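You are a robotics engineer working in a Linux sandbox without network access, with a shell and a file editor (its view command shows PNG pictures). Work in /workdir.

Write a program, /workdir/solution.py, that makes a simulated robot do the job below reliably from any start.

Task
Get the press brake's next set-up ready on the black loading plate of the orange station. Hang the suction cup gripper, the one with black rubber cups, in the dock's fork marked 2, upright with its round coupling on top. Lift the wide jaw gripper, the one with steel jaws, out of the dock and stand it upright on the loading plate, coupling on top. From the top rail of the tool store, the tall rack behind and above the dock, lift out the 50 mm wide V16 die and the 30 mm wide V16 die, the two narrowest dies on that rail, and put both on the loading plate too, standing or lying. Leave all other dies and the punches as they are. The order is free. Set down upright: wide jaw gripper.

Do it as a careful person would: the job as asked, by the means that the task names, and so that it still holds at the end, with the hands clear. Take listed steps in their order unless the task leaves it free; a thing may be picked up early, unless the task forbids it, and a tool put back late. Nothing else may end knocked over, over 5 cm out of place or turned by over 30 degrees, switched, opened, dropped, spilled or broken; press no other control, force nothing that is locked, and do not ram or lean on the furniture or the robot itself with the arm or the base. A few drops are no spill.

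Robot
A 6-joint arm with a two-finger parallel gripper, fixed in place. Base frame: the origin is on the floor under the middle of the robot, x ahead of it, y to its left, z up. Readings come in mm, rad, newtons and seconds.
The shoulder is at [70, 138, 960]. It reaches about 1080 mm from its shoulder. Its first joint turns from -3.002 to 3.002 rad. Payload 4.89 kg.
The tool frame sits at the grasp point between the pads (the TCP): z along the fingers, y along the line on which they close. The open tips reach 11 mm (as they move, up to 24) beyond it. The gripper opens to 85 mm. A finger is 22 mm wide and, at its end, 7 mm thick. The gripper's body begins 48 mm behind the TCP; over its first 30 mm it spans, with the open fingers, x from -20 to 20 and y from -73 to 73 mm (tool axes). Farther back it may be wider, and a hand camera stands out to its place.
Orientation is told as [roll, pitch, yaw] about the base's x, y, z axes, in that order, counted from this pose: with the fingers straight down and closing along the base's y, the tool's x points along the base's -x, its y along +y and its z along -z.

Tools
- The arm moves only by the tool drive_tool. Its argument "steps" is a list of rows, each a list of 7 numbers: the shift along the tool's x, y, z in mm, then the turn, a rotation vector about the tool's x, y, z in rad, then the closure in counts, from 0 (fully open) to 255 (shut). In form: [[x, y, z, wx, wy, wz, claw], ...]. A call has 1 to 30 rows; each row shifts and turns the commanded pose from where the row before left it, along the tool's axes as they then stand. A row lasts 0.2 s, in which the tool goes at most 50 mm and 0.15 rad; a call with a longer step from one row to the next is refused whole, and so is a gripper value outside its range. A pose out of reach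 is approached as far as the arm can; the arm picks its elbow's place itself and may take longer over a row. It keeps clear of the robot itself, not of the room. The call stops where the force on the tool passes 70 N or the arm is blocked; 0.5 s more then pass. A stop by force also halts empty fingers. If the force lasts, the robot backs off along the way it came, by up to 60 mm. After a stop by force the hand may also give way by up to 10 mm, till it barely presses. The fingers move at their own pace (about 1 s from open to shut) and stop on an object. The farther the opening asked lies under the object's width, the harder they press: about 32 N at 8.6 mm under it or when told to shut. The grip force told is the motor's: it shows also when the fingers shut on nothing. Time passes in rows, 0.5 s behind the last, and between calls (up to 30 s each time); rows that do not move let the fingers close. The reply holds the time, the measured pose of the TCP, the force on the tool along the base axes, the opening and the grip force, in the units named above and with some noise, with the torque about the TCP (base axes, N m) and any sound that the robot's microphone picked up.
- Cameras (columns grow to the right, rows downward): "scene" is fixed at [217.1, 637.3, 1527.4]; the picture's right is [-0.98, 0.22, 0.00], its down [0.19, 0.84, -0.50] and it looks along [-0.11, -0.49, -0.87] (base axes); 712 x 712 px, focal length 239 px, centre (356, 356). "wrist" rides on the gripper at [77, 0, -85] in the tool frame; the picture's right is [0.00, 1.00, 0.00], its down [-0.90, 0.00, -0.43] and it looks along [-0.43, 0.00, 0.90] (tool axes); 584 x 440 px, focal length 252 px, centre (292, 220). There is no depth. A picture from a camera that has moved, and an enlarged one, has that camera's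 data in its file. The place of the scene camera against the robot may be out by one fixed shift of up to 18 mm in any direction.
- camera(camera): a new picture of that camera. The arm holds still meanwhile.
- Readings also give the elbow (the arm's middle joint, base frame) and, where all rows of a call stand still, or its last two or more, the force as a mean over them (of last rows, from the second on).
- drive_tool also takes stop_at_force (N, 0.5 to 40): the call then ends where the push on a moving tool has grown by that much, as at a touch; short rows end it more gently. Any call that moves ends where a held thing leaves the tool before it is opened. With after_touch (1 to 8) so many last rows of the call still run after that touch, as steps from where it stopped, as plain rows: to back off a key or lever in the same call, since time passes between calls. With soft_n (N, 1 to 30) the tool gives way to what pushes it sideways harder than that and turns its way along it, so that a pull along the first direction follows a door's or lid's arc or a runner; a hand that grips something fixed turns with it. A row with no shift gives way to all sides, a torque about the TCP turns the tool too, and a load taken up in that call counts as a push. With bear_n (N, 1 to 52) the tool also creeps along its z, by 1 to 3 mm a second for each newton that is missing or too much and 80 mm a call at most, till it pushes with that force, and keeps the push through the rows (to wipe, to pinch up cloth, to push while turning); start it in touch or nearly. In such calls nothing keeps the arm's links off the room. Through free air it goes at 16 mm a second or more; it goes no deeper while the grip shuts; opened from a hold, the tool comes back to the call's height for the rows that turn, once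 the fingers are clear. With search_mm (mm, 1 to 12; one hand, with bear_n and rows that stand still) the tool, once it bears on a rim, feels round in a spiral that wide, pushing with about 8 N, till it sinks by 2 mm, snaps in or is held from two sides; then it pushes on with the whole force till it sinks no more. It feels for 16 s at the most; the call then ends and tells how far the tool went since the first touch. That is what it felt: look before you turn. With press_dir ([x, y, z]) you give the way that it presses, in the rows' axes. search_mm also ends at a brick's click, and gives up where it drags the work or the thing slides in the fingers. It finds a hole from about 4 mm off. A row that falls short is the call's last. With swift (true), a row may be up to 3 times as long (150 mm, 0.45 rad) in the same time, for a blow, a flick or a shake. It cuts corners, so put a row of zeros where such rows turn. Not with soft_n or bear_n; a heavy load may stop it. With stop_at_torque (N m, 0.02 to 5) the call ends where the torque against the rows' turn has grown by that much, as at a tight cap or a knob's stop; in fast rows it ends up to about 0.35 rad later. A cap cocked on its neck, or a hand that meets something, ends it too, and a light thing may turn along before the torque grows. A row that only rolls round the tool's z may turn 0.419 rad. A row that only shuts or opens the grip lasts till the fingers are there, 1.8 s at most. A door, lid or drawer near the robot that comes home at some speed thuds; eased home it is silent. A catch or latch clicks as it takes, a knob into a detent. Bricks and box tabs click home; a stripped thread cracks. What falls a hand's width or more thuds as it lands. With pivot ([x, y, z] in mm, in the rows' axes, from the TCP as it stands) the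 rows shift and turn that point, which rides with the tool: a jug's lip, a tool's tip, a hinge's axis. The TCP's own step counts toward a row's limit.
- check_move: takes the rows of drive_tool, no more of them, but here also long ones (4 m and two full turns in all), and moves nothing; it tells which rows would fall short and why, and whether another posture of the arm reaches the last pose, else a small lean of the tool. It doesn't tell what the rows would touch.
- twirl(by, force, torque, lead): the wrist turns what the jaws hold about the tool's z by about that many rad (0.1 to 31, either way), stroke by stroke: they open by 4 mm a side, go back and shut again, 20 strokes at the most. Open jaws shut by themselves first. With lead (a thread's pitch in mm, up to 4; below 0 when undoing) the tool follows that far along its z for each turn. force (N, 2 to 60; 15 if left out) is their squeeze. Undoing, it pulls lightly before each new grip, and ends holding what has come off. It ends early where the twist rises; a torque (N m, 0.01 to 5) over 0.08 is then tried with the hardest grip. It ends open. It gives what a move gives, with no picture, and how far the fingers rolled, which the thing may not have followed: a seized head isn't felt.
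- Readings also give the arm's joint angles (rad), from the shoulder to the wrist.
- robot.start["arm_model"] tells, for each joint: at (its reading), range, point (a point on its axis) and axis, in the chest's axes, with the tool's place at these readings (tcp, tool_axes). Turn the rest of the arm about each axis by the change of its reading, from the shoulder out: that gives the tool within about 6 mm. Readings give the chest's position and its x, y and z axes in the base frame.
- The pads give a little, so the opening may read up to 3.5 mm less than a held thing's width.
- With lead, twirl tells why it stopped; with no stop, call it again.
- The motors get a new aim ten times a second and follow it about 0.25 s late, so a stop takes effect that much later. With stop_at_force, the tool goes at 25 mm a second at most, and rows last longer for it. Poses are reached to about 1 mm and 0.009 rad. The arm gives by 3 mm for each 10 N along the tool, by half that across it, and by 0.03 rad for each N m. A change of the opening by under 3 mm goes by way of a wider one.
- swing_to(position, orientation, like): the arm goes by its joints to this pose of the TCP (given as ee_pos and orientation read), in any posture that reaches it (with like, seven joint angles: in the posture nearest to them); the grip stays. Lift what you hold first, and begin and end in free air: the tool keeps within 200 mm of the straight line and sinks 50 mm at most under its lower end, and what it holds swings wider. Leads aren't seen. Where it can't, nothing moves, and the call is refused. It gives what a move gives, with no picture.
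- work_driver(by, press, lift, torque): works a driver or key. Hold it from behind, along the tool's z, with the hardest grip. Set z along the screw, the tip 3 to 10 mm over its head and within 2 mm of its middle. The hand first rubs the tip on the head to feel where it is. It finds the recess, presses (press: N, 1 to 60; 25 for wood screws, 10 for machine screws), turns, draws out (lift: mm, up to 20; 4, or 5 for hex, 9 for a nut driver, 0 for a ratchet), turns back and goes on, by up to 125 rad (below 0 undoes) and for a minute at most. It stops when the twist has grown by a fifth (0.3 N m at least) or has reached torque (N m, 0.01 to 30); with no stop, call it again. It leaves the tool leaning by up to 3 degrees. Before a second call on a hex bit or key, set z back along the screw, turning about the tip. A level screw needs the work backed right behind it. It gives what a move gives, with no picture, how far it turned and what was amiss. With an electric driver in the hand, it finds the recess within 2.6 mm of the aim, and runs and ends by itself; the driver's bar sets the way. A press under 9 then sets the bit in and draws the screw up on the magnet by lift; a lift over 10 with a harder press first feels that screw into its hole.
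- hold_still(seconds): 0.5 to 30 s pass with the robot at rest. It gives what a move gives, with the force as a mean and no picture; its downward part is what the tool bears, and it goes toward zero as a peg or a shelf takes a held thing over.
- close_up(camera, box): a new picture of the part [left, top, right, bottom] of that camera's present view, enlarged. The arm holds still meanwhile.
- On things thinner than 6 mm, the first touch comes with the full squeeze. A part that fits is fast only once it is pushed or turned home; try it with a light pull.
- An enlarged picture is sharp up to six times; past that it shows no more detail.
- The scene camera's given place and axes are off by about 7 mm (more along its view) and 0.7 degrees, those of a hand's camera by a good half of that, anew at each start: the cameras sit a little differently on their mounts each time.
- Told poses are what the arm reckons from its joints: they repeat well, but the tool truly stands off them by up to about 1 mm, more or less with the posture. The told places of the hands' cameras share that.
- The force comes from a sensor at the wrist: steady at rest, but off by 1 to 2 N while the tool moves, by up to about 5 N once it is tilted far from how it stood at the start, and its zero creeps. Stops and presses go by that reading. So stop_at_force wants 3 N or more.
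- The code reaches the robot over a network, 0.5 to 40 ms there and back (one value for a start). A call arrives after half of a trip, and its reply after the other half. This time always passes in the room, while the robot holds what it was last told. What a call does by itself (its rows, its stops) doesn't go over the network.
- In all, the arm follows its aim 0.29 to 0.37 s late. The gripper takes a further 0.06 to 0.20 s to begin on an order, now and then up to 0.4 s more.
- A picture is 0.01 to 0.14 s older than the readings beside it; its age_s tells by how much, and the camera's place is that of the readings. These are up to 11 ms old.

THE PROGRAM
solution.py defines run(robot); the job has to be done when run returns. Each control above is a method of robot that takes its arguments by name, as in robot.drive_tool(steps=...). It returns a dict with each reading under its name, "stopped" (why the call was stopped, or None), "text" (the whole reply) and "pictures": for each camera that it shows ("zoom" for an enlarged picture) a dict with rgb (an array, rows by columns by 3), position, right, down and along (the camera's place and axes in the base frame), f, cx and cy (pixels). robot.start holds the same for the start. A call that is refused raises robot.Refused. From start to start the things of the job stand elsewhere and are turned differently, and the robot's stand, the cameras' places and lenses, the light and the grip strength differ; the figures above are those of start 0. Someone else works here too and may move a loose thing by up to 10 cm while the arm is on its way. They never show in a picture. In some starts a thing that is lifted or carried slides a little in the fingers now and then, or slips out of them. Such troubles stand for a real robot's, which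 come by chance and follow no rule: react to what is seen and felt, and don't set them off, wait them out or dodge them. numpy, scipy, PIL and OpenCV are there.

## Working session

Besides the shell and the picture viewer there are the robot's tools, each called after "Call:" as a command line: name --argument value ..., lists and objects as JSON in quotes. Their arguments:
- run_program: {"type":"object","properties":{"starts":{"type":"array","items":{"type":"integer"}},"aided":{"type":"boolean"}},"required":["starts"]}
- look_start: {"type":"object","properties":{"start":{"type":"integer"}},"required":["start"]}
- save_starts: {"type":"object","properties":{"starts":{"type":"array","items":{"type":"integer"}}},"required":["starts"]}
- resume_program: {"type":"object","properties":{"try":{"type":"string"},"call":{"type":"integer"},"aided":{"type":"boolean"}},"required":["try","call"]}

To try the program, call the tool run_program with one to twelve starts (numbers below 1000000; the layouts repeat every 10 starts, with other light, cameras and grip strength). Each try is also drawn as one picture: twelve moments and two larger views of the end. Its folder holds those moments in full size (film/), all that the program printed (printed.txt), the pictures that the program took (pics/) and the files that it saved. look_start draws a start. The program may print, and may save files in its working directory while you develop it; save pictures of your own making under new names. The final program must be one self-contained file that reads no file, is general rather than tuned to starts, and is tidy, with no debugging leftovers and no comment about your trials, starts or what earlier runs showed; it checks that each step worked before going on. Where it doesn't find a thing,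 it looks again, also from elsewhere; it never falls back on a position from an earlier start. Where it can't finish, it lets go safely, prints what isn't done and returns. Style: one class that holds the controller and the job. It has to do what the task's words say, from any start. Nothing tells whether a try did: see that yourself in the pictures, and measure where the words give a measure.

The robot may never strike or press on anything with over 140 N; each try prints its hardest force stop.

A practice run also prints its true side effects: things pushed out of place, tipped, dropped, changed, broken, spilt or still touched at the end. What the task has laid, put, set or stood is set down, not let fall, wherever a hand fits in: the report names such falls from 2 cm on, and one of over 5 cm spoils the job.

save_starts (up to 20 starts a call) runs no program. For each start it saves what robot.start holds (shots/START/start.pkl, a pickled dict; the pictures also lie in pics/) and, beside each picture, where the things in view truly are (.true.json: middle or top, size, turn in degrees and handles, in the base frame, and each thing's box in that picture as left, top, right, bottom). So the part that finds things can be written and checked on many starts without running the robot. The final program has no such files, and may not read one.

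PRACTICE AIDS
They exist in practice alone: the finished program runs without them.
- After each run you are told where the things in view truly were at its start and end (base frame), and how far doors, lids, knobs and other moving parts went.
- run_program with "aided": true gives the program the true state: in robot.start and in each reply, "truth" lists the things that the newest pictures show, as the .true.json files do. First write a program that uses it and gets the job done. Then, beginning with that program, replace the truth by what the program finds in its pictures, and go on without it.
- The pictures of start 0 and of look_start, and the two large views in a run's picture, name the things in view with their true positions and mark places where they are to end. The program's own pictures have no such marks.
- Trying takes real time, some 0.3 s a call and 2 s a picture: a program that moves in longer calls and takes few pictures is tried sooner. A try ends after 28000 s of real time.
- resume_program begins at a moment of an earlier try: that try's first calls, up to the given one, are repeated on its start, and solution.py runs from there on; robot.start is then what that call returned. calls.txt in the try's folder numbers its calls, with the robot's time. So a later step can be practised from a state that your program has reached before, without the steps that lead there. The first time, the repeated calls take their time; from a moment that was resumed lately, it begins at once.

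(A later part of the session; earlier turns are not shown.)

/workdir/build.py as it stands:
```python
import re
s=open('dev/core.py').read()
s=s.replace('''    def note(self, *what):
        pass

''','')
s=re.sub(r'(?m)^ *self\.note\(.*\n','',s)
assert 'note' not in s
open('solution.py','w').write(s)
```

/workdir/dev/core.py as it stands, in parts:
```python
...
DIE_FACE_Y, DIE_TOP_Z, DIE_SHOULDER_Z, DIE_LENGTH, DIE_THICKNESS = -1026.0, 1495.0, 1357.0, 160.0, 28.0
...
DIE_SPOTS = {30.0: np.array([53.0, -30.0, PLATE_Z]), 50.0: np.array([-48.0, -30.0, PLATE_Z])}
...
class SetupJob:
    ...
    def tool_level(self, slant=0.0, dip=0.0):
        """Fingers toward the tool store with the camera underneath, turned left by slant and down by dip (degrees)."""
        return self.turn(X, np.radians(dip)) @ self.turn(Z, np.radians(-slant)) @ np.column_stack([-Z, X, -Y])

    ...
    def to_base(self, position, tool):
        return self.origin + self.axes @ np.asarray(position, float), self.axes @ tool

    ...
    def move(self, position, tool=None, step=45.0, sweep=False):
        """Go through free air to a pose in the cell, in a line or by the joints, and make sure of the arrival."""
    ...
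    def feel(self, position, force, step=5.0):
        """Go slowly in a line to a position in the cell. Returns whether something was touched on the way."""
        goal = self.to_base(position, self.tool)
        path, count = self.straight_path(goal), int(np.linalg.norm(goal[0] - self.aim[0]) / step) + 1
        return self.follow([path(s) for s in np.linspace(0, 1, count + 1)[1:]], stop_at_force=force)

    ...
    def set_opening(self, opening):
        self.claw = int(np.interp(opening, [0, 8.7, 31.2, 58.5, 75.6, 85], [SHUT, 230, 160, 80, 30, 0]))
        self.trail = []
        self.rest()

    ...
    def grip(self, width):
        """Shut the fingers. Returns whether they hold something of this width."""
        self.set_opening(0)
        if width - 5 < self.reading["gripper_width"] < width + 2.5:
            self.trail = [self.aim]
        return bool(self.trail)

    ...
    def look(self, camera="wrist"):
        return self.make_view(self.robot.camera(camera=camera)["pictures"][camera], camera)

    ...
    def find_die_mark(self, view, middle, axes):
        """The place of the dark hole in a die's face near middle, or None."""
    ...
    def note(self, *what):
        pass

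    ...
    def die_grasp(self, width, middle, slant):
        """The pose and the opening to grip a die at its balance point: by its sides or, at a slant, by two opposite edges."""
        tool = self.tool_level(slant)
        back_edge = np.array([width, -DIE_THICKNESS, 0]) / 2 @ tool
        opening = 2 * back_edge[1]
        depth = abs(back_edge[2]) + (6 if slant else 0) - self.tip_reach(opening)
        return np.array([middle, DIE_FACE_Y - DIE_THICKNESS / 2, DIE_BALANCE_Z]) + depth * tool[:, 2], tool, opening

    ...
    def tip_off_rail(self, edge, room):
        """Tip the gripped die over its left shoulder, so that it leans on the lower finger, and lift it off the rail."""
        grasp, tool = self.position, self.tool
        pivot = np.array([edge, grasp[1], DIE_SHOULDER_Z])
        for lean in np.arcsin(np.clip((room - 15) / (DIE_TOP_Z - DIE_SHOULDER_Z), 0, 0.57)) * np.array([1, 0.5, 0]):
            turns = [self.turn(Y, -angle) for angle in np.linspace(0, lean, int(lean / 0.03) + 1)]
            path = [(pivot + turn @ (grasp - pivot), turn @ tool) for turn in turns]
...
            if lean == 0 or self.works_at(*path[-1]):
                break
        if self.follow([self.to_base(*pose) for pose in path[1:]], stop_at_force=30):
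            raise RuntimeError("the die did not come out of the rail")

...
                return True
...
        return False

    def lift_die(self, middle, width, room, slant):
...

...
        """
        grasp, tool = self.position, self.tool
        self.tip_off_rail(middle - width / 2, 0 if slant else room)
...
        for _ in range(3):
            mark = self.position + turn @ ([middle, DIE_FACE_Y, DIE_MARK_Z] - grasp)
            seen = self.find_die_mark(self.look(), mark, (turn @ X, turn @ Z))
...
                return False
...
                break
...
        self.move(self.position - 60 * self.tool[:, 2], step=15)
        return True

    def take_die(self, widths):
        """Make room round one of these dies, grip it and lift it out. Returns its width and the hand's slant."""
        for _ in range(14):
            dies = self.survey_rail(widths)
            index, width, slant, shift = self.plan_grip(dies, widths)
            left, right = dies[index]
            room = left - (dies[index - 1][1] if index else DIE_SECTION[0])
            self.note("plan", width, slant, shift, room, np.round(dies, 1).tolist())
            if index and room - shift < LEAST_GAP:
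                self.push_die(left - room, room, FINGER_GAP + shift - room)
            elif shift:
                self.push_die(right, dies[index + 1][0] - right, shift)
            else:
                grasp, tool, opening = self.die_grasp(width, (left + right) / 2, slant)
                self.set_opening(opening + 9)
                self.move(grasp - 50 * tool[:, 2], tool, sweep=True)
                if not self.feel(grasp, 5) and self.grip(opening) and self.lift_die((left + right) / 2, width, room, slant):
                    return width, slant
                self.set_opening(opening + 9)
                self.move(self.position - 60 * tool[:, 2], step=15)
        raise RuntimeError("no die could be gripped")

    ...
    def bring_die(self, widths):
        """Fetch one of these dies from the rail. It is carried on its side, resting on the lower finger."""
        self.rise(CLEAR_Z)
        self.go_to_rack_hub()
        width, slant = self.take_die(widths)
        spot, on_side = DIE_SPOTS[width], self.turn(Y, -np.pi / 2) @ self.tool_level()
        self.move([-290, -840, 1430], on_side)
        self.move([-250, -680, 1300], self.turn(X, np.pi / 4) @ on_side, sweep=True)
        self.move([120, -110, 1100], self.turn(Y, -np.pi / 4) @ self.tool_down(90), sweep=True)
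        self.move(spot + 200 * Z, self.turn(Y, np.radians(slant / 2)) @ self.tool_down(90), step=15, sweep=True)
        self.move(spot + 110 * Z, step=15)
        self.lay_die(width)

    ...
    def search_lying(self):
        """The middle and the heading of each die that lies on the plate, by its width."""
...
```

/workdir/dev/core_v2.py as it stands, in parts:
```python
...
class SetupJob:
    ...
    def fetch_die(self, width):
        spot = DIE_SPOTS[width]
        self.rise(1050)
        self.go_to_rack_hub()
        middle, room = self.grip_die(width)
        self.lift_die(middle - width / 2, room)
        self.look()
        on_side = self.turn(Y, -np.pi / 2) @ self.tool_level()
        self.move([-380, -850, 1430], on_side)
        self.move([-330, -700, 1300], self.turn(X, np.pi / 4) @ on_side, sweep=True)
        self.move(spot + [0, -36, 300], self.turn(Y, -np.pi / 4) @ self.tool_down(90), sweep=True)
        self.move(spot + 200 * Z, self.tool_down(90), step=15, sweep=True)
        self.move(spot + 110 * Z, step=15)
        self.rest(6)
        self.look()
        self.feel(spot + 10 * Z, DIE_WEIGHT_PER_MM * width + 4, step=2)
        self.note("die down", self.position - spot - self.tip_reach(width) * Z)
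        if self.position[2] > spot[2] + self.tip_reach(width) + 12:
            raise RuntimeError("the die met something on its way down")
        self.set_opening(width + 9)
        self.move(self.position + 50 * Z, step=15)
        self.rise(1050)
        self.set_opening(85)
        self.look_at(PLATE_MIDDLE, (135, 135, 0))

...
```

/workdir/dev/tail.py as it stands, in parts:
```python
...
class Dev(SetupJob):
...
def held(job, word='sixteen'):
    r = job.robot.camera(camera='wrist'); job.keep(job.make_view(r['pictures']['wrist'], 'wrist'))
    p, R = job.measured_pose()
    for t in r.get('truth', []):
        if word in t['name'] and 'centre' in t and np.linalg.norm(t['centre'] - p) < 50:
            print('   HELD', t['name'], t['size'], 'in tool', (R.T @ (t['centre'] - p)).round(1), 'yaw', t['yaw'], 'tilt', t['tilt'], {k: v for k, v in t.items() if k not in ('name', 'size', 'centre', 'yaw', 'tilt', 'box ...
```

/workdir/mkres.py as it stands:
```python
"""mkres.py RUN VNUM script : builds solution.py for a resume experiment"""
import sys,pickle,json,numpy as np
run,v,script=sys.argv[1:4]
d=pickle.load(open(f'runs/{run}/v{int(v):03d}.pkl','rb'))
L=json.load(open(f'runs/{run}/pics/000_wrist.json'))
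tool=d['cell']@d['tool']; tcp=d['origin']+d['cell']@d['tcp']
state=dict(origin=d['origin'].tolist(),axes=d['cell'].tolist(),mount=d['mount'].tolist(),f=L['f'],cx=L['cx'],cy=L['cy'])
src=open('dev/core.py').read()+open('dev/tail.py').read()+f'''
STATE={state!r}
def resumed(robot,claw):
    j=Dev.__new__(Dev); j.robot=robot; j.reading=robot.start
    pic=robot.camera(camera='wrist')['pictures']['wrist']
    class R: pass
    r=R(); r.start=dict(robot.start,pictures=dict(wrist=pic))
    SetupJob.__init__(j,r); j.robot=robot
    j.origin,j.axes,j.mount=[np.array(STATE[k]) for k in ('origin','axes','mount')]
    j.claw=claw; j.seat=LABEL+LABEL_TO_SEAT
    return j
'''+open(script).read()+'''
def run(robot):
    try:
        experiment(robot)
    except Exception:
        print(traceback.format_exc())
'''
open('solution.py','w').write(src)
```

Call:
resume_program --try "076_start73" --call 202 --aided true

```text
start 73: the program ran to its end; ended at 389 s after 22 calls; force stops 0; side effects: top die is still touched; picture: runs/078_start73/film.png
truly, at the start (base frame, mm): suction cup gripper middle [132.0, 542.0, 867.0], turned -132.0 degrees; second gripper fork top [372.0, -168.0, 668.0], turned -135.0 degrees; wide jaw gripper middle [479.0, -62.0, 735.0], turned -135.0 degrees; vee-sixteen die middle [583.0, -449.0, 1415.0], turned -135.0 degrees
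truly, at the end (base frame, mm): suction cup gripper middle [373.0, -168.0, 735.0], turned 168.0 degrees; wide jaw gripper middle [479.0, -62.0, 735.0], turned -135.0 degrees; black loading plate top [99.0, 537.0, 800.0], turned -135.0 degrees; vee-sixteen die middle [511.0, -423.0, 1461.0], turned -134.0 degrees; vee-sixteen die middle [155.0, 559.0, 814.0], turned -135.0 degrees; vee-sixteen die middle [638.0, -395.0, 1415.0], turned -135.0 degrees; gooseneck punch middle [428.0, -588.0, 1415.0], turned -135.0 degrees; vee-sixteen die middle [711.0, -322.0, 1415.0], turned -135.0 degrees; vee-twenty die middle [559.0, -473.0, 1151.0], turned -135.0 degrees; vee-twenty die middle [541.0, -491.0, 1151.0], turned -135.0 degrees; vee-twenty die middle [584.0, -449.0, 1151.0], turned -135.0 degrees; vee-twenty die middle [520.0, -513.0, 1151.0], turned -135.0 degrees; vee-twenty die middle [502.0, -530.0, 1151.0], turned -135.0 degrees; vee-twenty die middle [639.0, -394.0, 1151.0], turned -135.0 degrees; vee-twenty die middle [711.0, -321.0, 1151.0], turned -135.0 degrees; tool lift middle [314.0, -587.0, 1129.0], slid to -0.0 (shut 0.0, open 420.0)
truly, parts that move: tool lift slides from 0 (shut) to 420 (open) mm: -0 at the start, -0 to -0 on the way, -0 at the end; thickness feeler arm turns from 0 (shut) to 40 (open) degrees: -0 at the start, -0 to -0 on the way, -0 at the end
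   HELD vee-sixteen die [50.0, 28.0, 160.0] in tool [4.8 0.9 5.4] yaw -134.0 tilt 35 {'foot_top_z': [1376.0, 1536.0]}
   HELD vee-sixteen die [50.0, 28.0, 160.0] in tool [4.3 0.6 5.8] yaw -134.0 tilt 35 {'foot_top_z': [1386.0, 1546.0]}
25
   HELD vee-sixteen die [50.0, 28.0, 160.0] in tool [7.3 0.8 6.1] yaw -134.0 tilt 25 {'foot_top_z': [1379.0, 1547.0]}
15
   HELD vee-sixteen die [50.0, 28.0, 160.0] in tool [8.2 0.6 4.4] yaw -134.0 tilt 15 {'foot_top_z': [1377.0, 1546.0]}
8
   HELD vee-sixteen die [50.0, 28.0, 160.0] in tool [8.  1.1 4.3] yaw -134.0 tilt 9 {'foot_top_z': [1378.0, 1544.0]}
0
   HELD vee-sixteen die [50.0, 28.0, 160.0] in tool [7.8 0.3 4.6] yaw -134.0 tilt 4 {'foot_top_z': [1380.0, 1542.0]}
0
   HELD vee-sixteen die [50.0, 28.0, 160.0] in tool [8.  0.7 5. ] yaw -134.0 tilt 4 {'foot_top_z': [1380.0, 1542.0]}
0
   HELD vee-sixteen die [50.0, 28.0, 160.0] in tool [7.9 0.8 4.9] yaw -134.0 tilt 4 {'foot_top_z': [1380.0, 1542.0]}
```

```bash
cd /workdir && python - <<'EOF'
s=open('dev/core.py').read()
def rep(a,b,n=1):
    global s
    assert s.count(a)==n,(a,s.count(a))
    s=s.replace(a,b)
def cut(a,b,new):
    global s
    i,k=s.index(a),s.index(b); s=s[:i]+new+s[k:]
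cut('    def leave_rail(','    def take_die(','''    def return_die(self, grasp, width):
        """Feel for the rail's slot and lower the upright die into it. Returns whether it stands there, with the TCP at grasp."""
        for aside in (0, 2, -2):
            self.move([grasp[0], grasp[1] + aside, self.position[2]], step=10)
            touched = self.feel(grasp + aside * Y - 5 * Z, DIE_WEIGHT_PER_MM * width, step=1.0)
            self.note("probe", aside, touched, self.position - grasp)
            if touched and abs(self.position[2] - grasp[2]) < 2.5:
                return True
            self.feel([*self.position[:2], grasp[2] + DIE_LIFT], 30)
        return False

    def lift_die(self, middle, width, room, slant):
        """Lift the gripped die clear of the rail, making up for a slide in the fingers. Returns whether it is out.

        A die that is held by two edges must stay in balance: if it slides, it goes back for a fresh grip.
        """
        grasp, tool = self.position, self.tool
        self.tip_off_rail(middle - width / 2, 0 if slant else room)
        height, turn = self.position[2], self.tool @ tool.T
        for _ in range(3):
            mark = self.position + turn @ ([middle, DIE_FACE_Y, DIE_MARK_Z] - grasp)
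            seen = self.find_die_mark(self.look(), mark, (turn @ X, turn @ Z))
            slide = 12.0 if seen is None else mark[2] - seen[2]
            if slant and seen is not None and slide > 6 and self.return_die(grasp + slide * Z, width):
                return False
            if self.position[2] > height + slide - 4:
                break
            self.feel([*self.position[:2], height + slide], 30)
        self.move(self.position - 60 * self.tool[:, 2], step=15)
        return True

''')
rep('np.linspace(0, DIE_TANG + 16, 13)','np.linspace(0, DIE_LIFT, 13)')
rep("DIE_BALANCE_Z, DIE_WEIGHT_PER_MM, DIE_BEVEL, DIE_TANG = 1419.0, 0.314, 1.0, 22.0","DIE_BALANCE_Z, DIE_WEIGHT_PER_MM, DIE_BEVEL, DIE_LIFT = 1419.0, 0.314, 1.0, 38.0")
rep('''        spot = DIE_SPOTS[width]
        self.move([-250, -680, 1300], self.turn(X, np.pi / 4) @ self.tool, sweep=True)
''','''        spot, on_side = DIE_SPOTS[width], self.turn(Y, -np.pi / 2) @ self.tool_level()
        self.move([-290, -840, 1430], on_side)
        self.move([-250, -680, 1300], self.turn(X, np.pi / 4) @ on_side, sweep=True)
''')
open('dev/core.py','w').write(s)
EOF
diff dev/core_v6.py dev/core.py
cat > dev/x4.py <<'EOF'
def experiment(robot):
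    # continue from the state just after the lift in which the die slid: the lift itself is skipped once
    j=resumed(robot,255)
    p,t,o=j.die_grasp(30.0,-472.5,43.03)
    j.aim=j.to_base(j.position,t); j.trail=[j.aim]
    lifted=j.position
    class Once(Dev):
        first=True
        @property
        def position(self):
            if Once.first:
                Once.first=False; return lifted-35*Z
            return Dev.position.fget(self)
    j.__class__=Once
    j.tip_off_rail=lambda *a: None
    out=j.lift_die(-472.5,30.0,23,43.03); print('out',out); held(j)
    del j.tip_off_rail
    if not out:
        j.set_opening(o+9); j.move(j.position-60*t[:,2],step=15)
        j.go_to_rack_hub=lambda: None
        j.bring_die([30.0])
    print(j.search_lying())
EOF
python mkres.py 065_start95 25 dev/x4.py
```

```text
53c53,54
< DIE_BALANCE_Z, DIE_WEIGHT_PER_MM, DIE_BEVEL = 1419.0, 0.314, 1.0
---
> DIE_BALANCE_Z, DIE_WEIGHT_PER_MM, DIE_BEVEL, DIE_LIFT = 1419.0, 0.314, 1.0, 38.0
> DIE_MARK_Z, DIE_MARK_SIZE = 1379.5, (19.0, 5.5)  # the dark oblong hole in a die's face
110c111
<         """The elbow-up joint angles for a pose in the base frame."""
---
>         """The elbow-up joint angles that come nearest to a pose in the base frame."""
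119,122c120
<         q = np.array([pan, lift, elbow, (lift + elbow - pitch + 1.3) % (2 * np.pi) - 1.3, np.pi / 2 - side, -roll])
<         if reach == 0 or (q < JOINT_RANGE[:, 0]).any() or (q > JOINT_RANGE[:, 1]).any():
<             raise RuntimeError("a pose is out of the arm's reach")
<         return q
---
>         return np.array([pan, lift, elbow, (lift + elbow - pitch + 1.3) % (2 * np.pi) - 1.3, np.pi / 2 - side, -roll])
181a180,181
>         if (last != np.clip(last, *JOINT_RANGE.T)).any() or np.linalg.norm(self.arm_pose(last)[0] - goal[0]) > 0.01:
>             raise RuntimeError("a pose is out of the arm's reach")
476a477,485
>     def find_die_mark(self, view, middle, axes):
>         """The place of the dark hole in a die's face near middle, or None."""
>         pitch = 0.5
>         image, places = self.flatten(view, middle, (16, 55), pitch, axes)
>         mark = np.pad(np.zeros([int(side / pitch) for side in DIE_MARK_SIZE], np.float32), 9, constant_values=1)
>         _, score, _, corner = cv2.minMaxLoc(cv2.matchTemplate(np.log(image.mean(2) + 12), mark, cv2.TM_CCOEFF_NORMED))
>         self.note("mark", score, (places[corner[1] + mark.shape[0] // 2, corner[0] + mark.shape[1] // 2] - middle) @ np.transpose(axes))
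>         return places[corner[1] + mark.shape[0] // 2, corner[0] + mark.shape[1] // 2] if score > 0.7 else None
> 
880c889
<     def lift_die(self, edge, room):
---
>     def tip_off_rail(self, edge, room):
887c896
<             path += [(path[-1][0] + rise * Z, path[-1][1]) for rise in np.linspace(0, 36, 13)[1:]]
---
>             path += [(path[-1][0] + rise * Z, path[-1][1]) for rise in np.linspace(0, DIE_LIFT, 13)[1:]]
891a901,929
> 
>     def return_die(self, grasp, width):
>         """Feel for the rail's slot and lower the upright die into it. Returns whether it stands there, with the TCP at grasp."""
>         for aside in (0, 2, -2):
>             self.move([grasp[0], grasp[1] + aside, self.position[2]], step=10)
>             touched = self.feel(grasp + aside * Y - 5 * Z, DIE_WEIGHT_PER_MM * width, step=1.0)
>             self.note("probe", aside, touched, self.position - grasp)
>             if touched and abs(self.position[2] - grasp[2]) < 2.5:
>                 return True
>             self.feel([*self.position[:2], grasp[2] + DIE_LIFT], 30)
>         return False
> 
>     def lift_die(self, middle, width, room, slant):
>         """Lift the gripped die clear of the rail, making up for a slide in the fingers. Returns whether it is out.
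> 
>         A die that is held by two edges must stay in balance: if it slides, it goes back for a fresh grip.
>         """
>         grasp, tool = self.position, self.tool
>         self.tip_off_rail(middle - width / 2, 0 if slant else room)
>         height, turn = self.position[2], self.tool @ tool.T
>         for _ in range(3):
>             mark = self.position + turn @ ([middle, DIE_FACE_Y, DIE_MARK_Z] - grasp)
>             seen = self.find_die_mark(self.look(), mark, (turn @ X, turn @ Z))
>             slide = 12.0 if seen is None else mark[2] - seen[2]
>             if slant and seen is not None and slide > 6 and self.return_die(grasp + slide * Z, width):
>                 return False
>             if self.position[2] > height + slide - 4:
>                 break
>             self.feel([*self.position[:2], height + slide], 30)
892a931
>         return True
896c935
<         for _ in range(10):
---
>         for _ in range(14):
910,911c949
<                 if not self.feel(grasp, 5) and self.grip(opening):
<                     self.lift_die((left + right - width) / 2, 0 if slant else room)
---
>                 if not self.feel(grasp, 5) and self.grip(opening) and self.lift_die((left + right) / 2, width, room, slant):
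```

Call:
resume_program --try "064_start95" --call 244 --aided true

```text
start 95: the program ran to its end; ended at 458 s after 38 calls; force stops 0; side effects: none; picture: runs/079_start95/film.png
truly, at the start (base frame, mm): suction cup gripper middle [766.0, -258.0, 867.0], turned 123.0 degrees; second gripper fork top [8.0, -549.0, 668.0], turned 135.0 degrees; wide jaw gripper middle [115.0, -655.0, 735.0], turned 135.0 degrees; black loading plate top [714.0, -276.0, 800.0], turned 135.0 degrees; thickness feeler arm middle [854.0, -266.0, 808.0], turned to -0.0 degrees (shut 0.0, open 40.0)
truly, at the end (base frame, mm): suction cup gripper middle [8.0, -549.0, 735.0], turned 60.0 degrees; second gripper fork top [8.0, -549.0, 668.0], turned 135.0 degrees; wide jaw gripper middle [115.0, -655.0, 735.0], turned 135.0 degrees; black loading plate top [714.0, -276.0, 800.0], turned 135.0 degrees; vee-sixteen die middle [658.0, -257.0, 814.0], turned 135.0 degrees; vee-sixteen die middle [726.0, -329.0, 814.0], turned 136.0 degrees; thickness feeler arm middle [854.0, -266.0, 808.0], turned to -0.0 degrees (shut 0.0, open 40.0)
truly, parts that move: thickness feeler arm turns from 0 (shut) to 40 (open) degrees: -0 at the start, -0 to -0 on the way, -0 at the end; tool lift slides from 0 (shut) to 420 (open) mm: -0 at the start, -0 to -0 on the way, -0 at the end
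out False
   HELD vee-sixteen die [30.0, 28.0, 160.0] in tool [18.9 -0.5 15.9] yaw 136.0 tilt 0 {'foot_top_z': [1335.0, 1495.0]}
{50.0: (array([-51.5, -28.5, 828. ]), 90), 30.0: (array([ 46., -33., 828.]), 90)}
```

```bash
cd /workdir && d=$(ls -d runs/* | tail -1); cut -c1-175 $d/log.txt | head -30
```

```text
  pic 1 wrist 252
    mark 0.97 [ -0.5 -15.5]
 377.6 move/return_die                            [ -461.8 -1029.   1453.2] e [-0.1  0.1  0.1] F [  0.6  -0.7 -12.7] T [-0.1   0.21 -0.22] w 40.8 25.6  
 383.1 feel/return_die/lift_die                   [ -462.3 -1028.8  1434.4] e [0. 0. 0.] F [ 1.3 -1.7 -7. ] T [-0.13  0.12 -0.37] w 40.8 25.2 stopped in row 24: the force on t
    probe 0 True [-0.64  0.35  0.8 ]
  pic 2 wrist 252
 385.2 rest/set_opening/experiment                [ -462.3 -1028.8  1434.4] e [0. 0. 0.] F [ 1.1 -1.5 -3.6] T [-0.21  0.33 -0.34] w 50.4 0.0  
 387.6 move/experiment                            [-421.1 -985.  1434.1] e [ 0.3 -0.1 -0.3] F [ 0.3 -1.4 -3.1] T [-0.16  0.27 -0.26] w 50.4 0.1  
 389.8 move/survey_rail                           [-384.2 -899.8 1459.6] e [ 0.8  0.2 -0.4] F [-0.4 -2.  -2.9] T [-0.21  0.18 -0.16] w 50.4 0.0  
  pic 3 wrist 341
    plan 30.0 43.03 0.0 21.25 [[-488.8, -458.9], [-328.0, -201.9]]
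 391.2 rest/set_opening/take_die                  [-384.3 -899.8 1459.8] e [ 0.7  0.2 -0.2] F [-0.6 -1.8 -3.4] T [-0.29  0.21 -0.12] w 50.4 0.1  
 393.2 move/take_die                              [-428.5 -991.2 1418.6] e [ 0.3  0.5 -0.4] F [-0.6 -0.8 -3.5] T [-0.22  0.33 -0.1 ] w 50.4 0.1  
 395.9 feel/take_die/bring_die                    [ -462.7 -1028.4  1418.5] e [ 0.2 -0.1 -0.5] F [ 0.5 -0.8 -2.9] T [-0.15  0.26 -0.2 ] w 50.4 0.0  
 397.7 rest/set_opening/grip                      [ -462.6 -1028.5  1418.5] e [ 0.3 -0.2 -0.5] F [ 0.2  0.1 -3.5] T [-0.23  0.46 -0.07] w 40.8 25.3  
 400.8 tip_off_rail/lift_die/take_die             [ -462.2 -1028.8  1455.7] e [ 0.4 -0.4 -0.8] F [  0.6  -0.7 -12.7] T [-0.08  0.21 -0.21] w 40.8 25.5  
  pic 4 wrist 252
    mark 0.94 [0.  0.5]
 403.0 move/lift_die                              [-421.1 -984.8 1455.4] e [ 0.2  0.1 -0.3] F [  0.4  -0.5 -12.1] T [-0.04  0.15 -0.16] w 40.8 25.6  
 409.1 move/bring_die                             [-289.9 -840.3 1430.1] e [ 0.1 -0.3  0.1] F [  0.1  -1.  -10.3] T [ 0.08 -0.02 -0.03] w 40.8 25.3  
 413.0 move/bring_die                             [-248.8 -679.5 1300.2] e [1.2 0.5 0.2] F [-0.3 -1.  -9.5] T [ 0.22 -0.05  0.01] w 40.8 25.4  
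 421.7 move/bring_die                             [ 122.1 -110.1 1100.4] e [ 2.1 -0.1  0.4] F [-0.3 -1.3 -7.1] T [0.15 0.35 0.21] w 40.8 25.4  
 423.0 rest/move/bring_die                        [ 122.1 -110.2 1100.6] e [ 2.1 -0.2  0.6] F [-0.7 -1.4 -7.2] T [0.18 0.28 0.23] w 40.8 25.7  
 424.6 move/bring_die                             [ 120.1 -110.5 1100.4] e [ 0.1 -0.5  0.4] F [-0.3 -0.4 -7.2] T [0.06 0.33 0.13] w 40.8 25.2  
 431.3 move/bring_die                             [  54.1  -30.1 1000.4] e [ 1.1 -0.1  0.4] F [-0.2 -0.9 -9.3] T [ 0.22 -0.08 -0.07] w 40.8 25.6  
 433.9 move/bring_die                             [ 53.9 -30.3 910.1] e [ 0.9 -0.3  0.1] F [-0.  -0.4 -9.3] T [ 0.13 -0.07 -0.05] w 40.8 25.7  
 443.6 feel/lay_die/bring_die                     [ 53.2 -30.2 837.2] e [0. 0. 0.] F [ 0.2 -0.2 -5.8] T [ 0.06 -0.06 -0.05] w 40.8 25.8 stopped in row 13: the force on the too
    die down [ 53.23 -30.19 837.25]
 445.1 rest/set_opening/lay_die                   [ 53.2 -30.2 837.2] e [0. 0. 0.] F [ 0.2 -0.2 -0.8] T [ 0.09  0.08 -0.04] w 51.5 0.1  
 447.3 move/lay_die                               [ 70.8 -29.9 883.1] e [-0.7  0.3 -0.6] F [-0.5 -0.4 -1. ] T [ 0.08 -0.01 -0.04] w 51.5 0.1  
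```

```bash
cd /workdir && cp dev/core.py dev/core_v7.py && python build.py && python -c "import solution" && cp solution.py dev/final_v7.py && wc solution.py && md5sum solution.py && ls runs | tail -5
```

```text
 1076  6908 58174 solution.py
5ed90dab0577f37eb9eede7992b05ea4  solution.py
075_start73
076_start73
077_start73
078_start73
079_start95
```

```bash
cd /workdir && sed -n 1,420p solution.py
```

```text
"""Make the press brake's next set-up ready on the loading plate.

The station, the dock and the tool store form one rigid cell. The program finds it by the plate's
screws and the label of fork 2, and plans in its frame: the origin is on the floor under the middle
of the plate's loading area, y runs from the tool store to the station, z up; "left" means toward -x.
Every loose thing is measured in a picture just before it is gripped. Lengths are in mm, forces in N.
"""
import cv2
import numpy as np
from scipy import ndimage
from scipy.optimize import least_squares
from scipy.spatial import cKDTree
from scipy.spatial.transform import Rotation

X, Y, Z = np.eye(3)

# The arm: first joint, link lengths, joint ranges, and the tool's axes at zero orientation.
SHOULDER = np.array([60.0, 0.0, 960.0])
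UPPER_ARM, FOREARM, SIDE_OFFSET, WRIST_LINK, HAND = 425.0, 392.0, 134.0, 100.0, 242.0
JOINT_RANGE = np.array([[-2.96, 2.96], [-1.65, 1.95], [0.04, 2.86], [-1.15, 4.76], [-2.96, 2.96], [-3.05, 3.05]])
TOOL_AT_ZERO = np.diag([-1.0, 1.0, -1.0])
FINGER_WIDTH, FINGER_THICKNESS, SHUT = 22.0, 7.0, 255

# The loading plate and the white screws in it.
PLATE_Z = 800.0
PLATE_MIDDLE, PLATE_HALF = np.array([25.0, 0.0, PLATE_Z]), 120.0
LOADING_AREA_HALF = np.array([75.0, 110.0])
FEELER_END = np.array([91.0, -15.0, PLATE_Z])  # the thickness feeler's arm runs from here to the plate's far edge
CLEAR_Z = 1050.0  # the empty hand passes over the station and the dock at this height
SCREWS = np.array([(x, y, PLATE_Z - 1) for x, y in [
    (-67.4, -105.0), (-4.2, -105.0), (58.9, -105.0), (101.0, -103.9), (144.0, -102.9),
    (-67.3, -38.9), (-4.2, -38.8), (50.9, -38.8), (88.9, -36.8), (131.0, -35.8),
    (-67.3, 24.3), (-1.3, 24.3), (55.8, 24.3), (-64.3, 67.4), (3.7, 64.3), (55.7, 64.4), (7.7, 101.4), (57.8, 101.4),
    (113.0, 29.3), (113.0, 50.3), (113.0, 71.3), (113.0, 92.4), (133.0, 29.3), (133.0, 50.3), (133.0, 71.3), (133.0, 92.4)]])

# The dock: the label of fork 2, its strokes, and a hanging gripper's flange relative to that label.
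LABEL = np.array([-306.0, -783.5, 800.0])
DIGIT_TWO = np.array([(8.5, -10.5), (3.1, -15.5), (-5.9, -14.2), (-8.0, -6.8), (-4.0, -2.3), (10.5, 12.4), (-9.0, 12.8)])
LABEL_TO_SEAT = np.array([0.0, 91.5, -10.0])
FORK_PITCH = 151.0
FINGER_ROOM = 14.0  # this far before its seat, a finger fits behind a hanging flange

# A gripper's coupling. Its place is the middle of the flange's upper face.
FLANGE_WIDTH, FLANGE_THICKNESS, FLANGE_HEIGHT = 68.0, 12.0, 122.0
FLANGE_RADIUS, BOSS_RADIUS, BOSS_HEIGHT = 33.3, 15.7, 12.0
RIM_GRIP, DEEP_GRIP = 10.0, 22.0  # how far the fingertips reach under the flange's upper face

# The suction cup gripper's bright square block, and how far it and the flange lie from the gripper's middle.
BLOCK_SIDE, BLOCK_THICKNESS, MIDDLE_TO_BLOCK, MIDDLE_TO_FLANGE = 57.0, 19.0, 16.0, 49.0

# The dies on the top rail. They stand on their shoulders, with a tang in the rail's slot.
DIE_FACE_Y, DIE_TOP_Z, DIE_SHOULDER_Z, DIE_LENGTH, DIE_THICKNESS = -1026.0, 1495.0, 1357.0, 160.0, 28.0
DIE_BALANCE_Z, DIE_WEIGHT_PER_MM, DIE_BEVEL, DIE_LIFT = 1419.0, 0.314, 1.0, 38.0
DIE_MARK_Z, DIE_MARK_SIZE = 1379.5, (19.0, 5.5)  # the dark oblong hole in a die's face
DIE_SECTION = (-510.0, -200.0)
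RACK_FRONT_Y, FINGER_GAP, LEAST_GAP = -900.0, 18.0, 13.0

# Where the things go on the plate, and a place just off its open side.
DIE_SPOTS = {30.0: np.array([53.0, -30.0, PLATE_Z]), 50.0: np.array([-48.0, -30.0, PLATE_Z])}
GRIPPER_SPOT = np.array([7.0, 80.0, PLATE_Z + FLANGE_HEIGHT])
PLATE_GATE = np.array([7.0, -130.0, PLATE_Z + FLANGE_HEIGHT])


class SetupJob:
    """The arm's controller, its vision and the job."""

    def __init__(self, robot):
        self.robot = robot
        self.reading = robot.start
        self.origin, self.axes = np.zeros(3), np.eye(3)  # the cell in the base frame
        self.mount = np.zeros(6)  # the wrist camera's turn and shift from its told pose
        self.aim = self.measured_pose()  # the commanded pose in the base frame
        self.claw = 0
        self.trail = []  # the poses passed since the thing in the hand was gripped
        self.sightings = []
        self.seat = None  # where a flange hangs in fork 2
        self.dock_lean = 0.0
        lens = robot.start["pictures"]["wrist"]
        position, tool = self.aim
        self.lens = lens
        self.lens_position = tool.T @ (lens["position"] - position)
        self.lens_axes = tool.T @ np.column_stack([lens["right"], lens["down"], lens["along"]])

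    # ---------------------------------------------------------------- geometry

    @staticmethod
    def turn(axis, angle):
        return Rotation.from_rotvec(axis * angle).as_matrix()

    def tool_down(self, heading, lean=0.0):
        """Fingers down and the camera's side toward heading, leaning away from it (degrees)."""
        return self.turn(Z, np.radians(heading - 180)) @ self.turn(Y, np.radians(-lean)) @ TOOL_AT_ZERO

    def tool_level(self, slant=0.0, dip=0.0):
        """Fingers toward the tool store with the camera underneath, turned left by slant and down by dip (degrees)."""
        return self.turn(X, np.radians(dip)) @ self.turn(Z, np.radians(-slant)) @ np.column_stack([-Z, X, -Y])

    @staticmethod
    def tip_reach(opening):
        """How far the fingertips stand beyond the TCP at this opening."""
        return np.sqrt(57.15 ** 2 - (opening / 2 - 5) ** 2) - 32.95

    def arm_pose(self, q):
        pitch = q[1] + q[2] - q[3]
        wrist = [UPPER_ARM * np.sin(q[1]) + FOREARM * np.sin(q[1] + q[2]) + WRIST_LINK * np.cos(pitch), SIDE_OFFSET,
                 UPPER_ARM * np.cos(q[1]) + FOREARM * np.cos(q[1] + q[2]) - WRIST_LINK * np.sin(pitch)]
        tool = Rotation.from_euler("ZYX", [q[0], pitch, np.pi / 2 - q[4]]).as_matrix() @ TOOL_AT_ZERO @ self.turn(Z, q[5])
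        return SHOULDER + self.turn(Z, q[0]) @ wrist + HAND * tool[:, 2], tool

    def arm_joints(self, position, tool):
        """The elbow-up joint angles that come nearest to a pose in the base frame."""
        wrist = position - HAND * tool[:, 2] - SHOULDER
        reach = np.sqrt(max(wrist[0] ** 2 + wrist[1] ** 2 - SIDE_OFFSET ** 2, 0.0))
        pan = np.arctan2(wrist[1], wrist[0]) - np.arctan2(SIDE_OFFSET, reach)
        pitch, side, roll = Rotation.from_matrix(self.turn(Z, -pan) @ tool @ TOOL_AT_ZERO).as_euler("YXZ")
        out, up = reach - WRIST_LINK * np.cos(pitch), wrist[2] + WRIST_LINK * np.sin(pitch)
        bend = (out ** 2 + up ** 2 - UPPER_ARM ** 2 - FOREARM ** 2) / (2 * UPPER_ARM * FOREARM)
        elbow = np.arccos(np.clip(bend, -1, 1))
        lift = np.arctan2(out, up) - np.arctan2(FOREARM * np.sin(elbow), UPPER_ARM + FOREARM * np.cos(elbow))
        return np.array([pan, lift, elbow, (lift + elbow - pitch + 1.3) % (2 * np.pi) - 1.3, np.pi / 2 - side, -roll])

    # ---------------------------------------------------------------- motion

    def measured_pose(self):
        turned = Rotation.from_euler("xyz", self.reading["orientation"]).as_matrix()
        return np.array(self.reading["ee_pos"], float), turned @ TOOL_AT_ZERO

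    def to_base(self, position, tool):
        return self.origin + self.axes @ np.asarray(position, float), self.axes @ tool

    @property
    def position(self):
        return self.axes.T @ (self.measured_pose()[0] - self.origin)

    @property
    def tool(self):
        return self.axes.T @ self.aim[1]

    def rows(self, path):
        """The steps that lead from each pose in the base frame to the next."""
        return [[*map(float, a[1].T @ (b[0] - a[0])), *map(float, Rotation.from_matrix(a[1].T @ b[1]).as_rotvec()), self.claw]
                for a, b in zip(path, path[1:])]

    def follow(self, poses, **options):
        """Drive through poses in the base frame. Returns whether the robot stopped on the way."""
        for first in range(0, len(poses), 30):
            path = [self.aim] + poses[first:first + 30]
            self.reading = self.robot.drive_tool(steps=self.rows(path), **options)
            stopped = bool(self.reading["stopped"]) or "out of reach" in self.reading["text"]
            if stopped:
                position, tool = self.measured_pose()
                path = path[:np.argmin([self.miss(pose) for pose in path]) + 1]
                path.append((position, path[-1][1] if self.miss((position, path[-1][1])) < 3 else tool))
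            self.aim = path[-1]
            if self.trail and not self.holding:
                self.trail = []
                raise RuntimeError("the held thing slipped out of the fingers")
            if self.trail:
                self.trail += path
            if stopped:
                return True
        return False

    def glide(self, pose_at, step):
        """Follow pose_at(0..1) with a soft start and end. Returns whether the robot stopped on the way."""
        samples = [pose_at(s) for s in np.linspace(0, 1, 21)]
        length = max(max(np.linalg.norm(b[0] - a[0]), 335 * Rotation.from_matrix(a[1].T @ b[1]).magnitude())
                     for a, b in zip(samples, samples[1:])) * 20
        count = int(np.ceil(length / step)) + 3
        speed = np.minimum(1, np.minimum(np.arange(1, count + 1), np.arange(count, 0, -1)) / 3)
        return self.follow([pose_at(s) for s in np.cumsum(speed) / speed.sum()] + [pose_at(1.0)])

    def straight_path(self, goal):
        position, tool = self.aim
        rotation = Rotation.from_matrix(tool.T @ goal[1]).as_rotvec()
        return lambda s: (position + s * (goal[0] - position), tool @ self.turn(rotation, s))

    def joint_path(self, goal):
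        first, last = self.arm_joints(*self.aim), self.arm_joints(*goal)
        if (last != np.clip(last, *JOINT_RANGE.T)).any() or np.linalg.norm(self.arm_pose(last)[0] - goal[0]) > 0.01:
            raise RuntimeError("a pose is out of the arm's reach")
        return lambda s: self.arm_pose(first + s * (last - first))

    def miss(self, goal):
        """How far the tool is from a pose in the base frame; 0.01 rad count as 1 mm."""
        position, tool = self.measured_pose()
        return max(np.linalg.norm(position - goal[0]), 100 * Rotation.from_matrix(tool.T @ goal[1]).magnitude())

    def move(self, position, tool=None, step=45.0, sweep=False):
        """Go through free air to a pose in the cell, in a line or by the joints, and make sure of the arrival."""
        goal = self.to_base(position, self.tool if tool is None else tool)
        path = self.joint_path if sweep else self.straight_path
        for _ in range(3):
            if self.glide(path(goal), min(step, 25.0) if self.holding else step):
                raise RuntimeError(f"a move was stopped ({self.reading['stopped'] or 'out of reach'})")
            if self.miss(goal) > 2:
                self.rest()
            if self.miss(goal) <= 2:
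                return
            reached, turned = self.measured_pose()
            self.aim = reached, goal[1] if self.miss((reached, goal[1])) < 2 else turned
        if self.miss(goal) > 4:
            raise RuntimeError("the arm fell short of a pose")

    def reaches(self, position, tool):
        """Whether the arm can go by its joints to a pose in the cell."""
        try:
            path = self.joint_path(self.to_base(position, tool))
        except RuntimeError:
            return False
        reply = self.robot.check_move(steps=self.rows([self.aim] + [path(s) for s in np.linspace(0, 1, 13)[1:]]))
        return "fall short" not in reply["text"]

    def feel(self, position, force, step=5.0):
        """Go slowly in a line to a position in the cell. Returns whether something was touched on the way."""
        goal = self.to_base(position, self.tool)
        path, count = self.straight_path(goal), int(np.linalg.norm(goal[0] - self.aim[0]) / step) + 1
        return self.follow([path(s) for s in np.linspace(0, 1, count + 1)[1:]], stop_at_force=force)

    def rest(self, rows=3):
        self.follow([self.aim] * rows)

    def set_opening(self, opening):
        self.claw = int(np.interp(opening, [0, 8.7, 31.2, 58.5, 75.6, 85], [SHUT, 230, 160, 80, 30, 0]))
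        self.trail = []
        self.rest()

    @property
    def holding(self):
        return self.claw == SHUT and self.reading["gripper_width"] > 20

    @property
    def holding_boss(self):
        """Whether a held gripper's flange has slid from the fingers, so that they have shut on its boss."""
        return self.reading["gripper_width"] < FLANGE_WIDTH - 15

    def require_flange_grip(self):
        if self.holding_boss:
            raise RuntimeError("the gripper slid in the fingers")

    def grip(self, width):
        """Shut the fingers. Returns whether they hold something of this width."""
        self.set_opening(0)
        if width - 5 < self.reading["gripper_width"] < width + 2.5:
            self.trail = [self.aim]
        return bool(self.trail)

    def rise(self, height):
        """Go straight up to this height. Where the arm is too short for that, the hand is drawn in on the way."""
        if self.position[2] < height - 2:
            position = np.array([*self.position[:2], height])
            outward = (position - self.axes.T @ (SHOULDER - self.origin)) * [1, 1, 0]
            if np.linalg.norm(outward) > 650 and not self.reaches(position, self.tool):
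                position -= 0.12 * outward
            self.move(position)

    # ---------------------------------------------------------------- pictures

    @staticmethod
    def make_view(picture, camera):
        axes = np.column_stack([picture["right"], picture["down"], picture["along"]])
        return dict(picture, camera=camera, position=np.array(picture["position"], float), axes=axes)

    def look(self, camera="wrist"):
        return self.make_view(self.robot.camera(camera=camera)["pictures"][camera], camera)

    def close_up(self, view, pixels):
        """An enlarged picture of the part of a camera's present view that holds these pixels."""
        size = np.array(view["rgb"].shape[1::-1])
        low = np.clip(pixels.min(0), 0, size - 60)
        high = np.clip(pixels.max(0), low + 60, size)
        reply = self.robot.close_up(camera=view["camera"], box=[int(v) for v in (*low, *high)])
        return self.make_view(reply["pictures"]["zoom"], view["camera"])

    def look_at(self, middle, half):
        """An enlarged wrist picture of the box round a point of the cell."""
        position, tool = self.measured_pose()
        view = dict(self.lens, camera="wrist", position=position + tool @ self.lens_position, axes=tool @ self.lens_axes)
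        corners = np.array(np.meshgrid([-1, 1], [-1, 1], [-1, 1])).reshape(3, -1).T
        return self.close_up(view, self.project(view, middle + corners * half))

    def view_from(self, target, distance, tool):
        """Bring the wrist camera to a distance from a point of the cell, facing it. Returns whether that is in reach."""
        position = target - tool @ (self.lens_position + distance * self.lens_axes[:, 2])
        if not self.reaches(position, tool):
            return False
        self.move(position, tool, sweep=True)
        return True

    def camera_pose(self, view):
        """A picture's place and axes in the cell."""
        mount = self.mount if view["camera"] == "wrist" else np.zeros(6)
        position = view["position"] + view["axes"] @ mount[3:]
        return self.axes.T @ (position - self.origin), self.axes.T @ view["axes"] @ self.turn(mount[:3], 1.0)

    def project(self, view, points):
        position, axes = self.camera_pose(view)
        seen = (np.asarray(points, float) - position) @ axes
        return view["f"] * seen[..., :2] / np.maximum(seen[..., 2:], 1e-3) + [view["cx"], view["cy"]]

    def on_level(self, view, pixels, height):
        """Where the rays through these pixels meet a level plane."""
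        position, axes = self.camera_pose(view)
        flat = (pixels - [view["cx"], view["cy"]]) / view["f"]
        rays = flat @ axes[:, :2].T + axes[:, 2]
        return position + rays * (height - position[2]) / np.minimum(rays[..., 2:], -1e-3)

    def flatten(self, view, middle, half, pitch, axes=(X, Y)):
        """The picture as it lies on a plane of the cell, and each of its pixels' place there."""
        across, down = (np.arange(-int(h / pitch), int(h / pitch) + 1) * pitch for h in np.broadcast_to(half, 2))
        places = middle + across[None, :, None] * axes[0] + down[:, None, None] * axes[1]
        pixels = np.clip(self.project(view, places) - 0.5, -1e4, 1e4).astype(np.float32)
        image = cv2.remap(view["rgb"], pixels[..., 0], pixels[..., 1], cv2.INTER_LINEAR, borderMode=cv2.BORDER_REPLICATE)
        return image.astype(np.float32), places

    @staticmethod
    def polar(radius, pitch):
        """Distance and bearing of the cells of a square filter."""
        reach = int(radius / pitch) + 2
        y, x = np.mgrid[-reach:reach + 1, -reach:reach + 1] * pitch
        return np.hypot(x, y).astype(np.float32), np.arctan2(y, x).astype(np.float32)

    @staticmethod
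    def gradient(image):
        """The slopes of a smoothed image along its rows and columns, and their size."""
        smooth = cv2.GaussianBlur(image.astype(np.float32), (0, 0), 1.0)
        gx, gy = cv2.Sobel(smooth, -1, 1, 0) / 8, cv2.Sobel(smooth, -1, 0, 1) / 8
        return gx, gy, np.hypot(gx, gy) + 1e-6

    # ---------------------------------------------------------------- finding things

    def find_screws(self, view, middle, half, pitch, contrast):
        """The places of white rings on a dark ground at the plate's level."""
        image, places = self.flatten(view, np.array([*middle[:2], SCREWS[0, 2]]), half, pitch)
        white, bright = image.min(2), image.max(2)
        radius, bearing = self.polar(10.5, pitch)
        ring, ground = [], []
        for angle in np.arange(6) * np.pi / 3:
            sector = np.cos(bearing - angle) > 0.86
            for results, source, inner, outer in ((ring, white, 3.2, 6.2), (ground, bright, 8.3, 10.5)):
                weights = (sector & (radius >= inner) & (radius <= outer)).astype(np.float32)
                results.append(cv2.filter2D(source, -1, weights / weights.sum()))
        light, dark = np.min(ring, 0), np.max(ground, 0)
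        score = (light - dark) / (np.mean(ring, 0) + 20)
        found = []
        for row, column in np.argwhere((score > contrast) & (score == ndimage.maximum_filter(score, int(10 / pitch)))):
            spot = np.array([column, row], float)
            for _ in range(3):
                patch = cv2.getRectSubPix(white, radius.shape, tuple(spot))
                cover = np.clip(2 * (patch - dark[row, column]) / (light - dark)[row, column] - 0.5, 0, 1)
                cover = np.where(radius < 4.5, 1, cover) * (radius < 9)
                spot += np.array(ndimage.center_of_mass(cover))[::-1] - radius.shape[0] // 2
            found.append(places[0, 0] + pitch * np.array([*spot, 0]))
        return np.reshape(found, (-1, 3))

    def match_screws(self, found):
        """Lay the plate's screw pattern over the places found: its turn, its shift and the matched pairs, or None."""
        if len(found) < 11:
            return None
        best = (0, None, None)
        for angle in np.radians(np.arange(0, 360, 1.5)):
            shifts = (found[:, None] - SCREWS @ self.turn(Z, angle).T).reshape(-1, 3)
            votes = cKDTree(shifts).query_ball_point(shifts, 6.0, return_length=True)
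            if votes.max() > best[0]:
                best = (votes.max(), angle, shifts[votes.argmax()])
        _, angle, shift = best
        for _ in range(3):
            distance, screws = cKDTree(SCREWS @ self.turn(Z, angle).T + shift).query(found)
            near = distance < 7
            seen, known = found[near], SCREWS[screws[near]]
            spread = (known - known.mean(0)).T @ (seen - seen.mean(0))
            angle = np.arctan2(spread[0, 1] - spread[1, 0], spread[0, 0] + spread[1, 1])
            shift = seen.mean(0) - self.turn(Z, angle) @ known.mean(0)
        return (angle, shift, seen, known) if len(seen) >= 11 else None

    def adopt_plate(self, view, middle, half):
        """Search a picture for the plate and, if it is there, move the cell's frame onto it."""
        match = self.match_screws(self.find_screws(view, middle, half, 1.0, 0.15))
        if match:
            self.origin = self.origin + self.axes @ match[1]
            self.axes = self.axes @ self.turn(Z, match[0])
        return match is not None

    def search_station(self, view):
        """Enlarge the orange parts of a picture that lie within reach, till one shows the plate."""
        red, green, blue = cv2.blur(view["rgb"], (3, 3)).astype(float).transpose(2, 0, 1)
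        pixels = np.argwhere((red > 60) & (red > 1.4 * green) & (red > 1.8 * blue))[::3, ::-1] + 0.5
        places = self.on_level(view, pixels, PLATE_Z)
        places = places[np.linalg.norm(self.origin + places @ self.axes.T - SHOULDER, axis=1) < 1150]
        for _ in range(3):
            if len(places) < 20:
                break
            crowds = cKDTree(places).query_ball_point(places[::len(places) // 200 + 1], 170)
            middle = places[max(crowds, key=len)].mean(0)
            rim = middle + 400 * np.array([self.turn(Z, angle) @ X for angle in np.arange(12) * np.pi / 6])
            if self.adopt_plate(view, middle, 450) or self.adopt_plate(self.close_up(view, self.project(view, rim)), middle, 450):
                return True
            places = places[np.linalg.norm(places - middle, axis=1) > 200]
        return False

    def find_label(self, view):
        """Where the picture shows the digit 2 on the dock, or None."""
        pitch = 0.25
        image, places = self.flatten(view, LABEL, 50, pitch)
        digit = np.zeros((177, 145), np.uint8)
        strokes = np.round(DIGIT_TWO / pitch + [72, 88]).astype(np.int32)
        cv2.polylines(digit, [strokes], False, 255, int(5.6 / pitch), cv2.LINE_AA)
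        _, score, _, corner = cv2.minMaxLoc(cv2.matchTemplate(image.min(2), digit.astype(np.float32), cv2.TM_CCOEFF_NORMED))
        return places[corner[1] + 88, corner[0] + 72] if score > 0.75 else None

    def circle_score(self, view, middle, half, radius, pitch, axes):
        """For each place on a plane: how much of a circle round it runs along edges."""
        margin = int(radius / pitch) + 3
        image, places = self.flatten(view, middle, np.asarray(half) + (margin + 1e-6) * pitch, pitch, axes)
        gx, gy, slope = self.gradient(np.log(image.mean(2) + 12))
        weight = np.minimum(slope / 0.03, 1) / slope ** 2
        distance, bearing = self.polar(radius, pitch)
        ring = np.exp(-((distance - radius) / pitch) ** 2 / 2)
        ring /= ring.sum()
        score = (cv2.filter2D((gx * gx - gy * gy) * weight, -1, ring * np.cos(2 * bearing))
```

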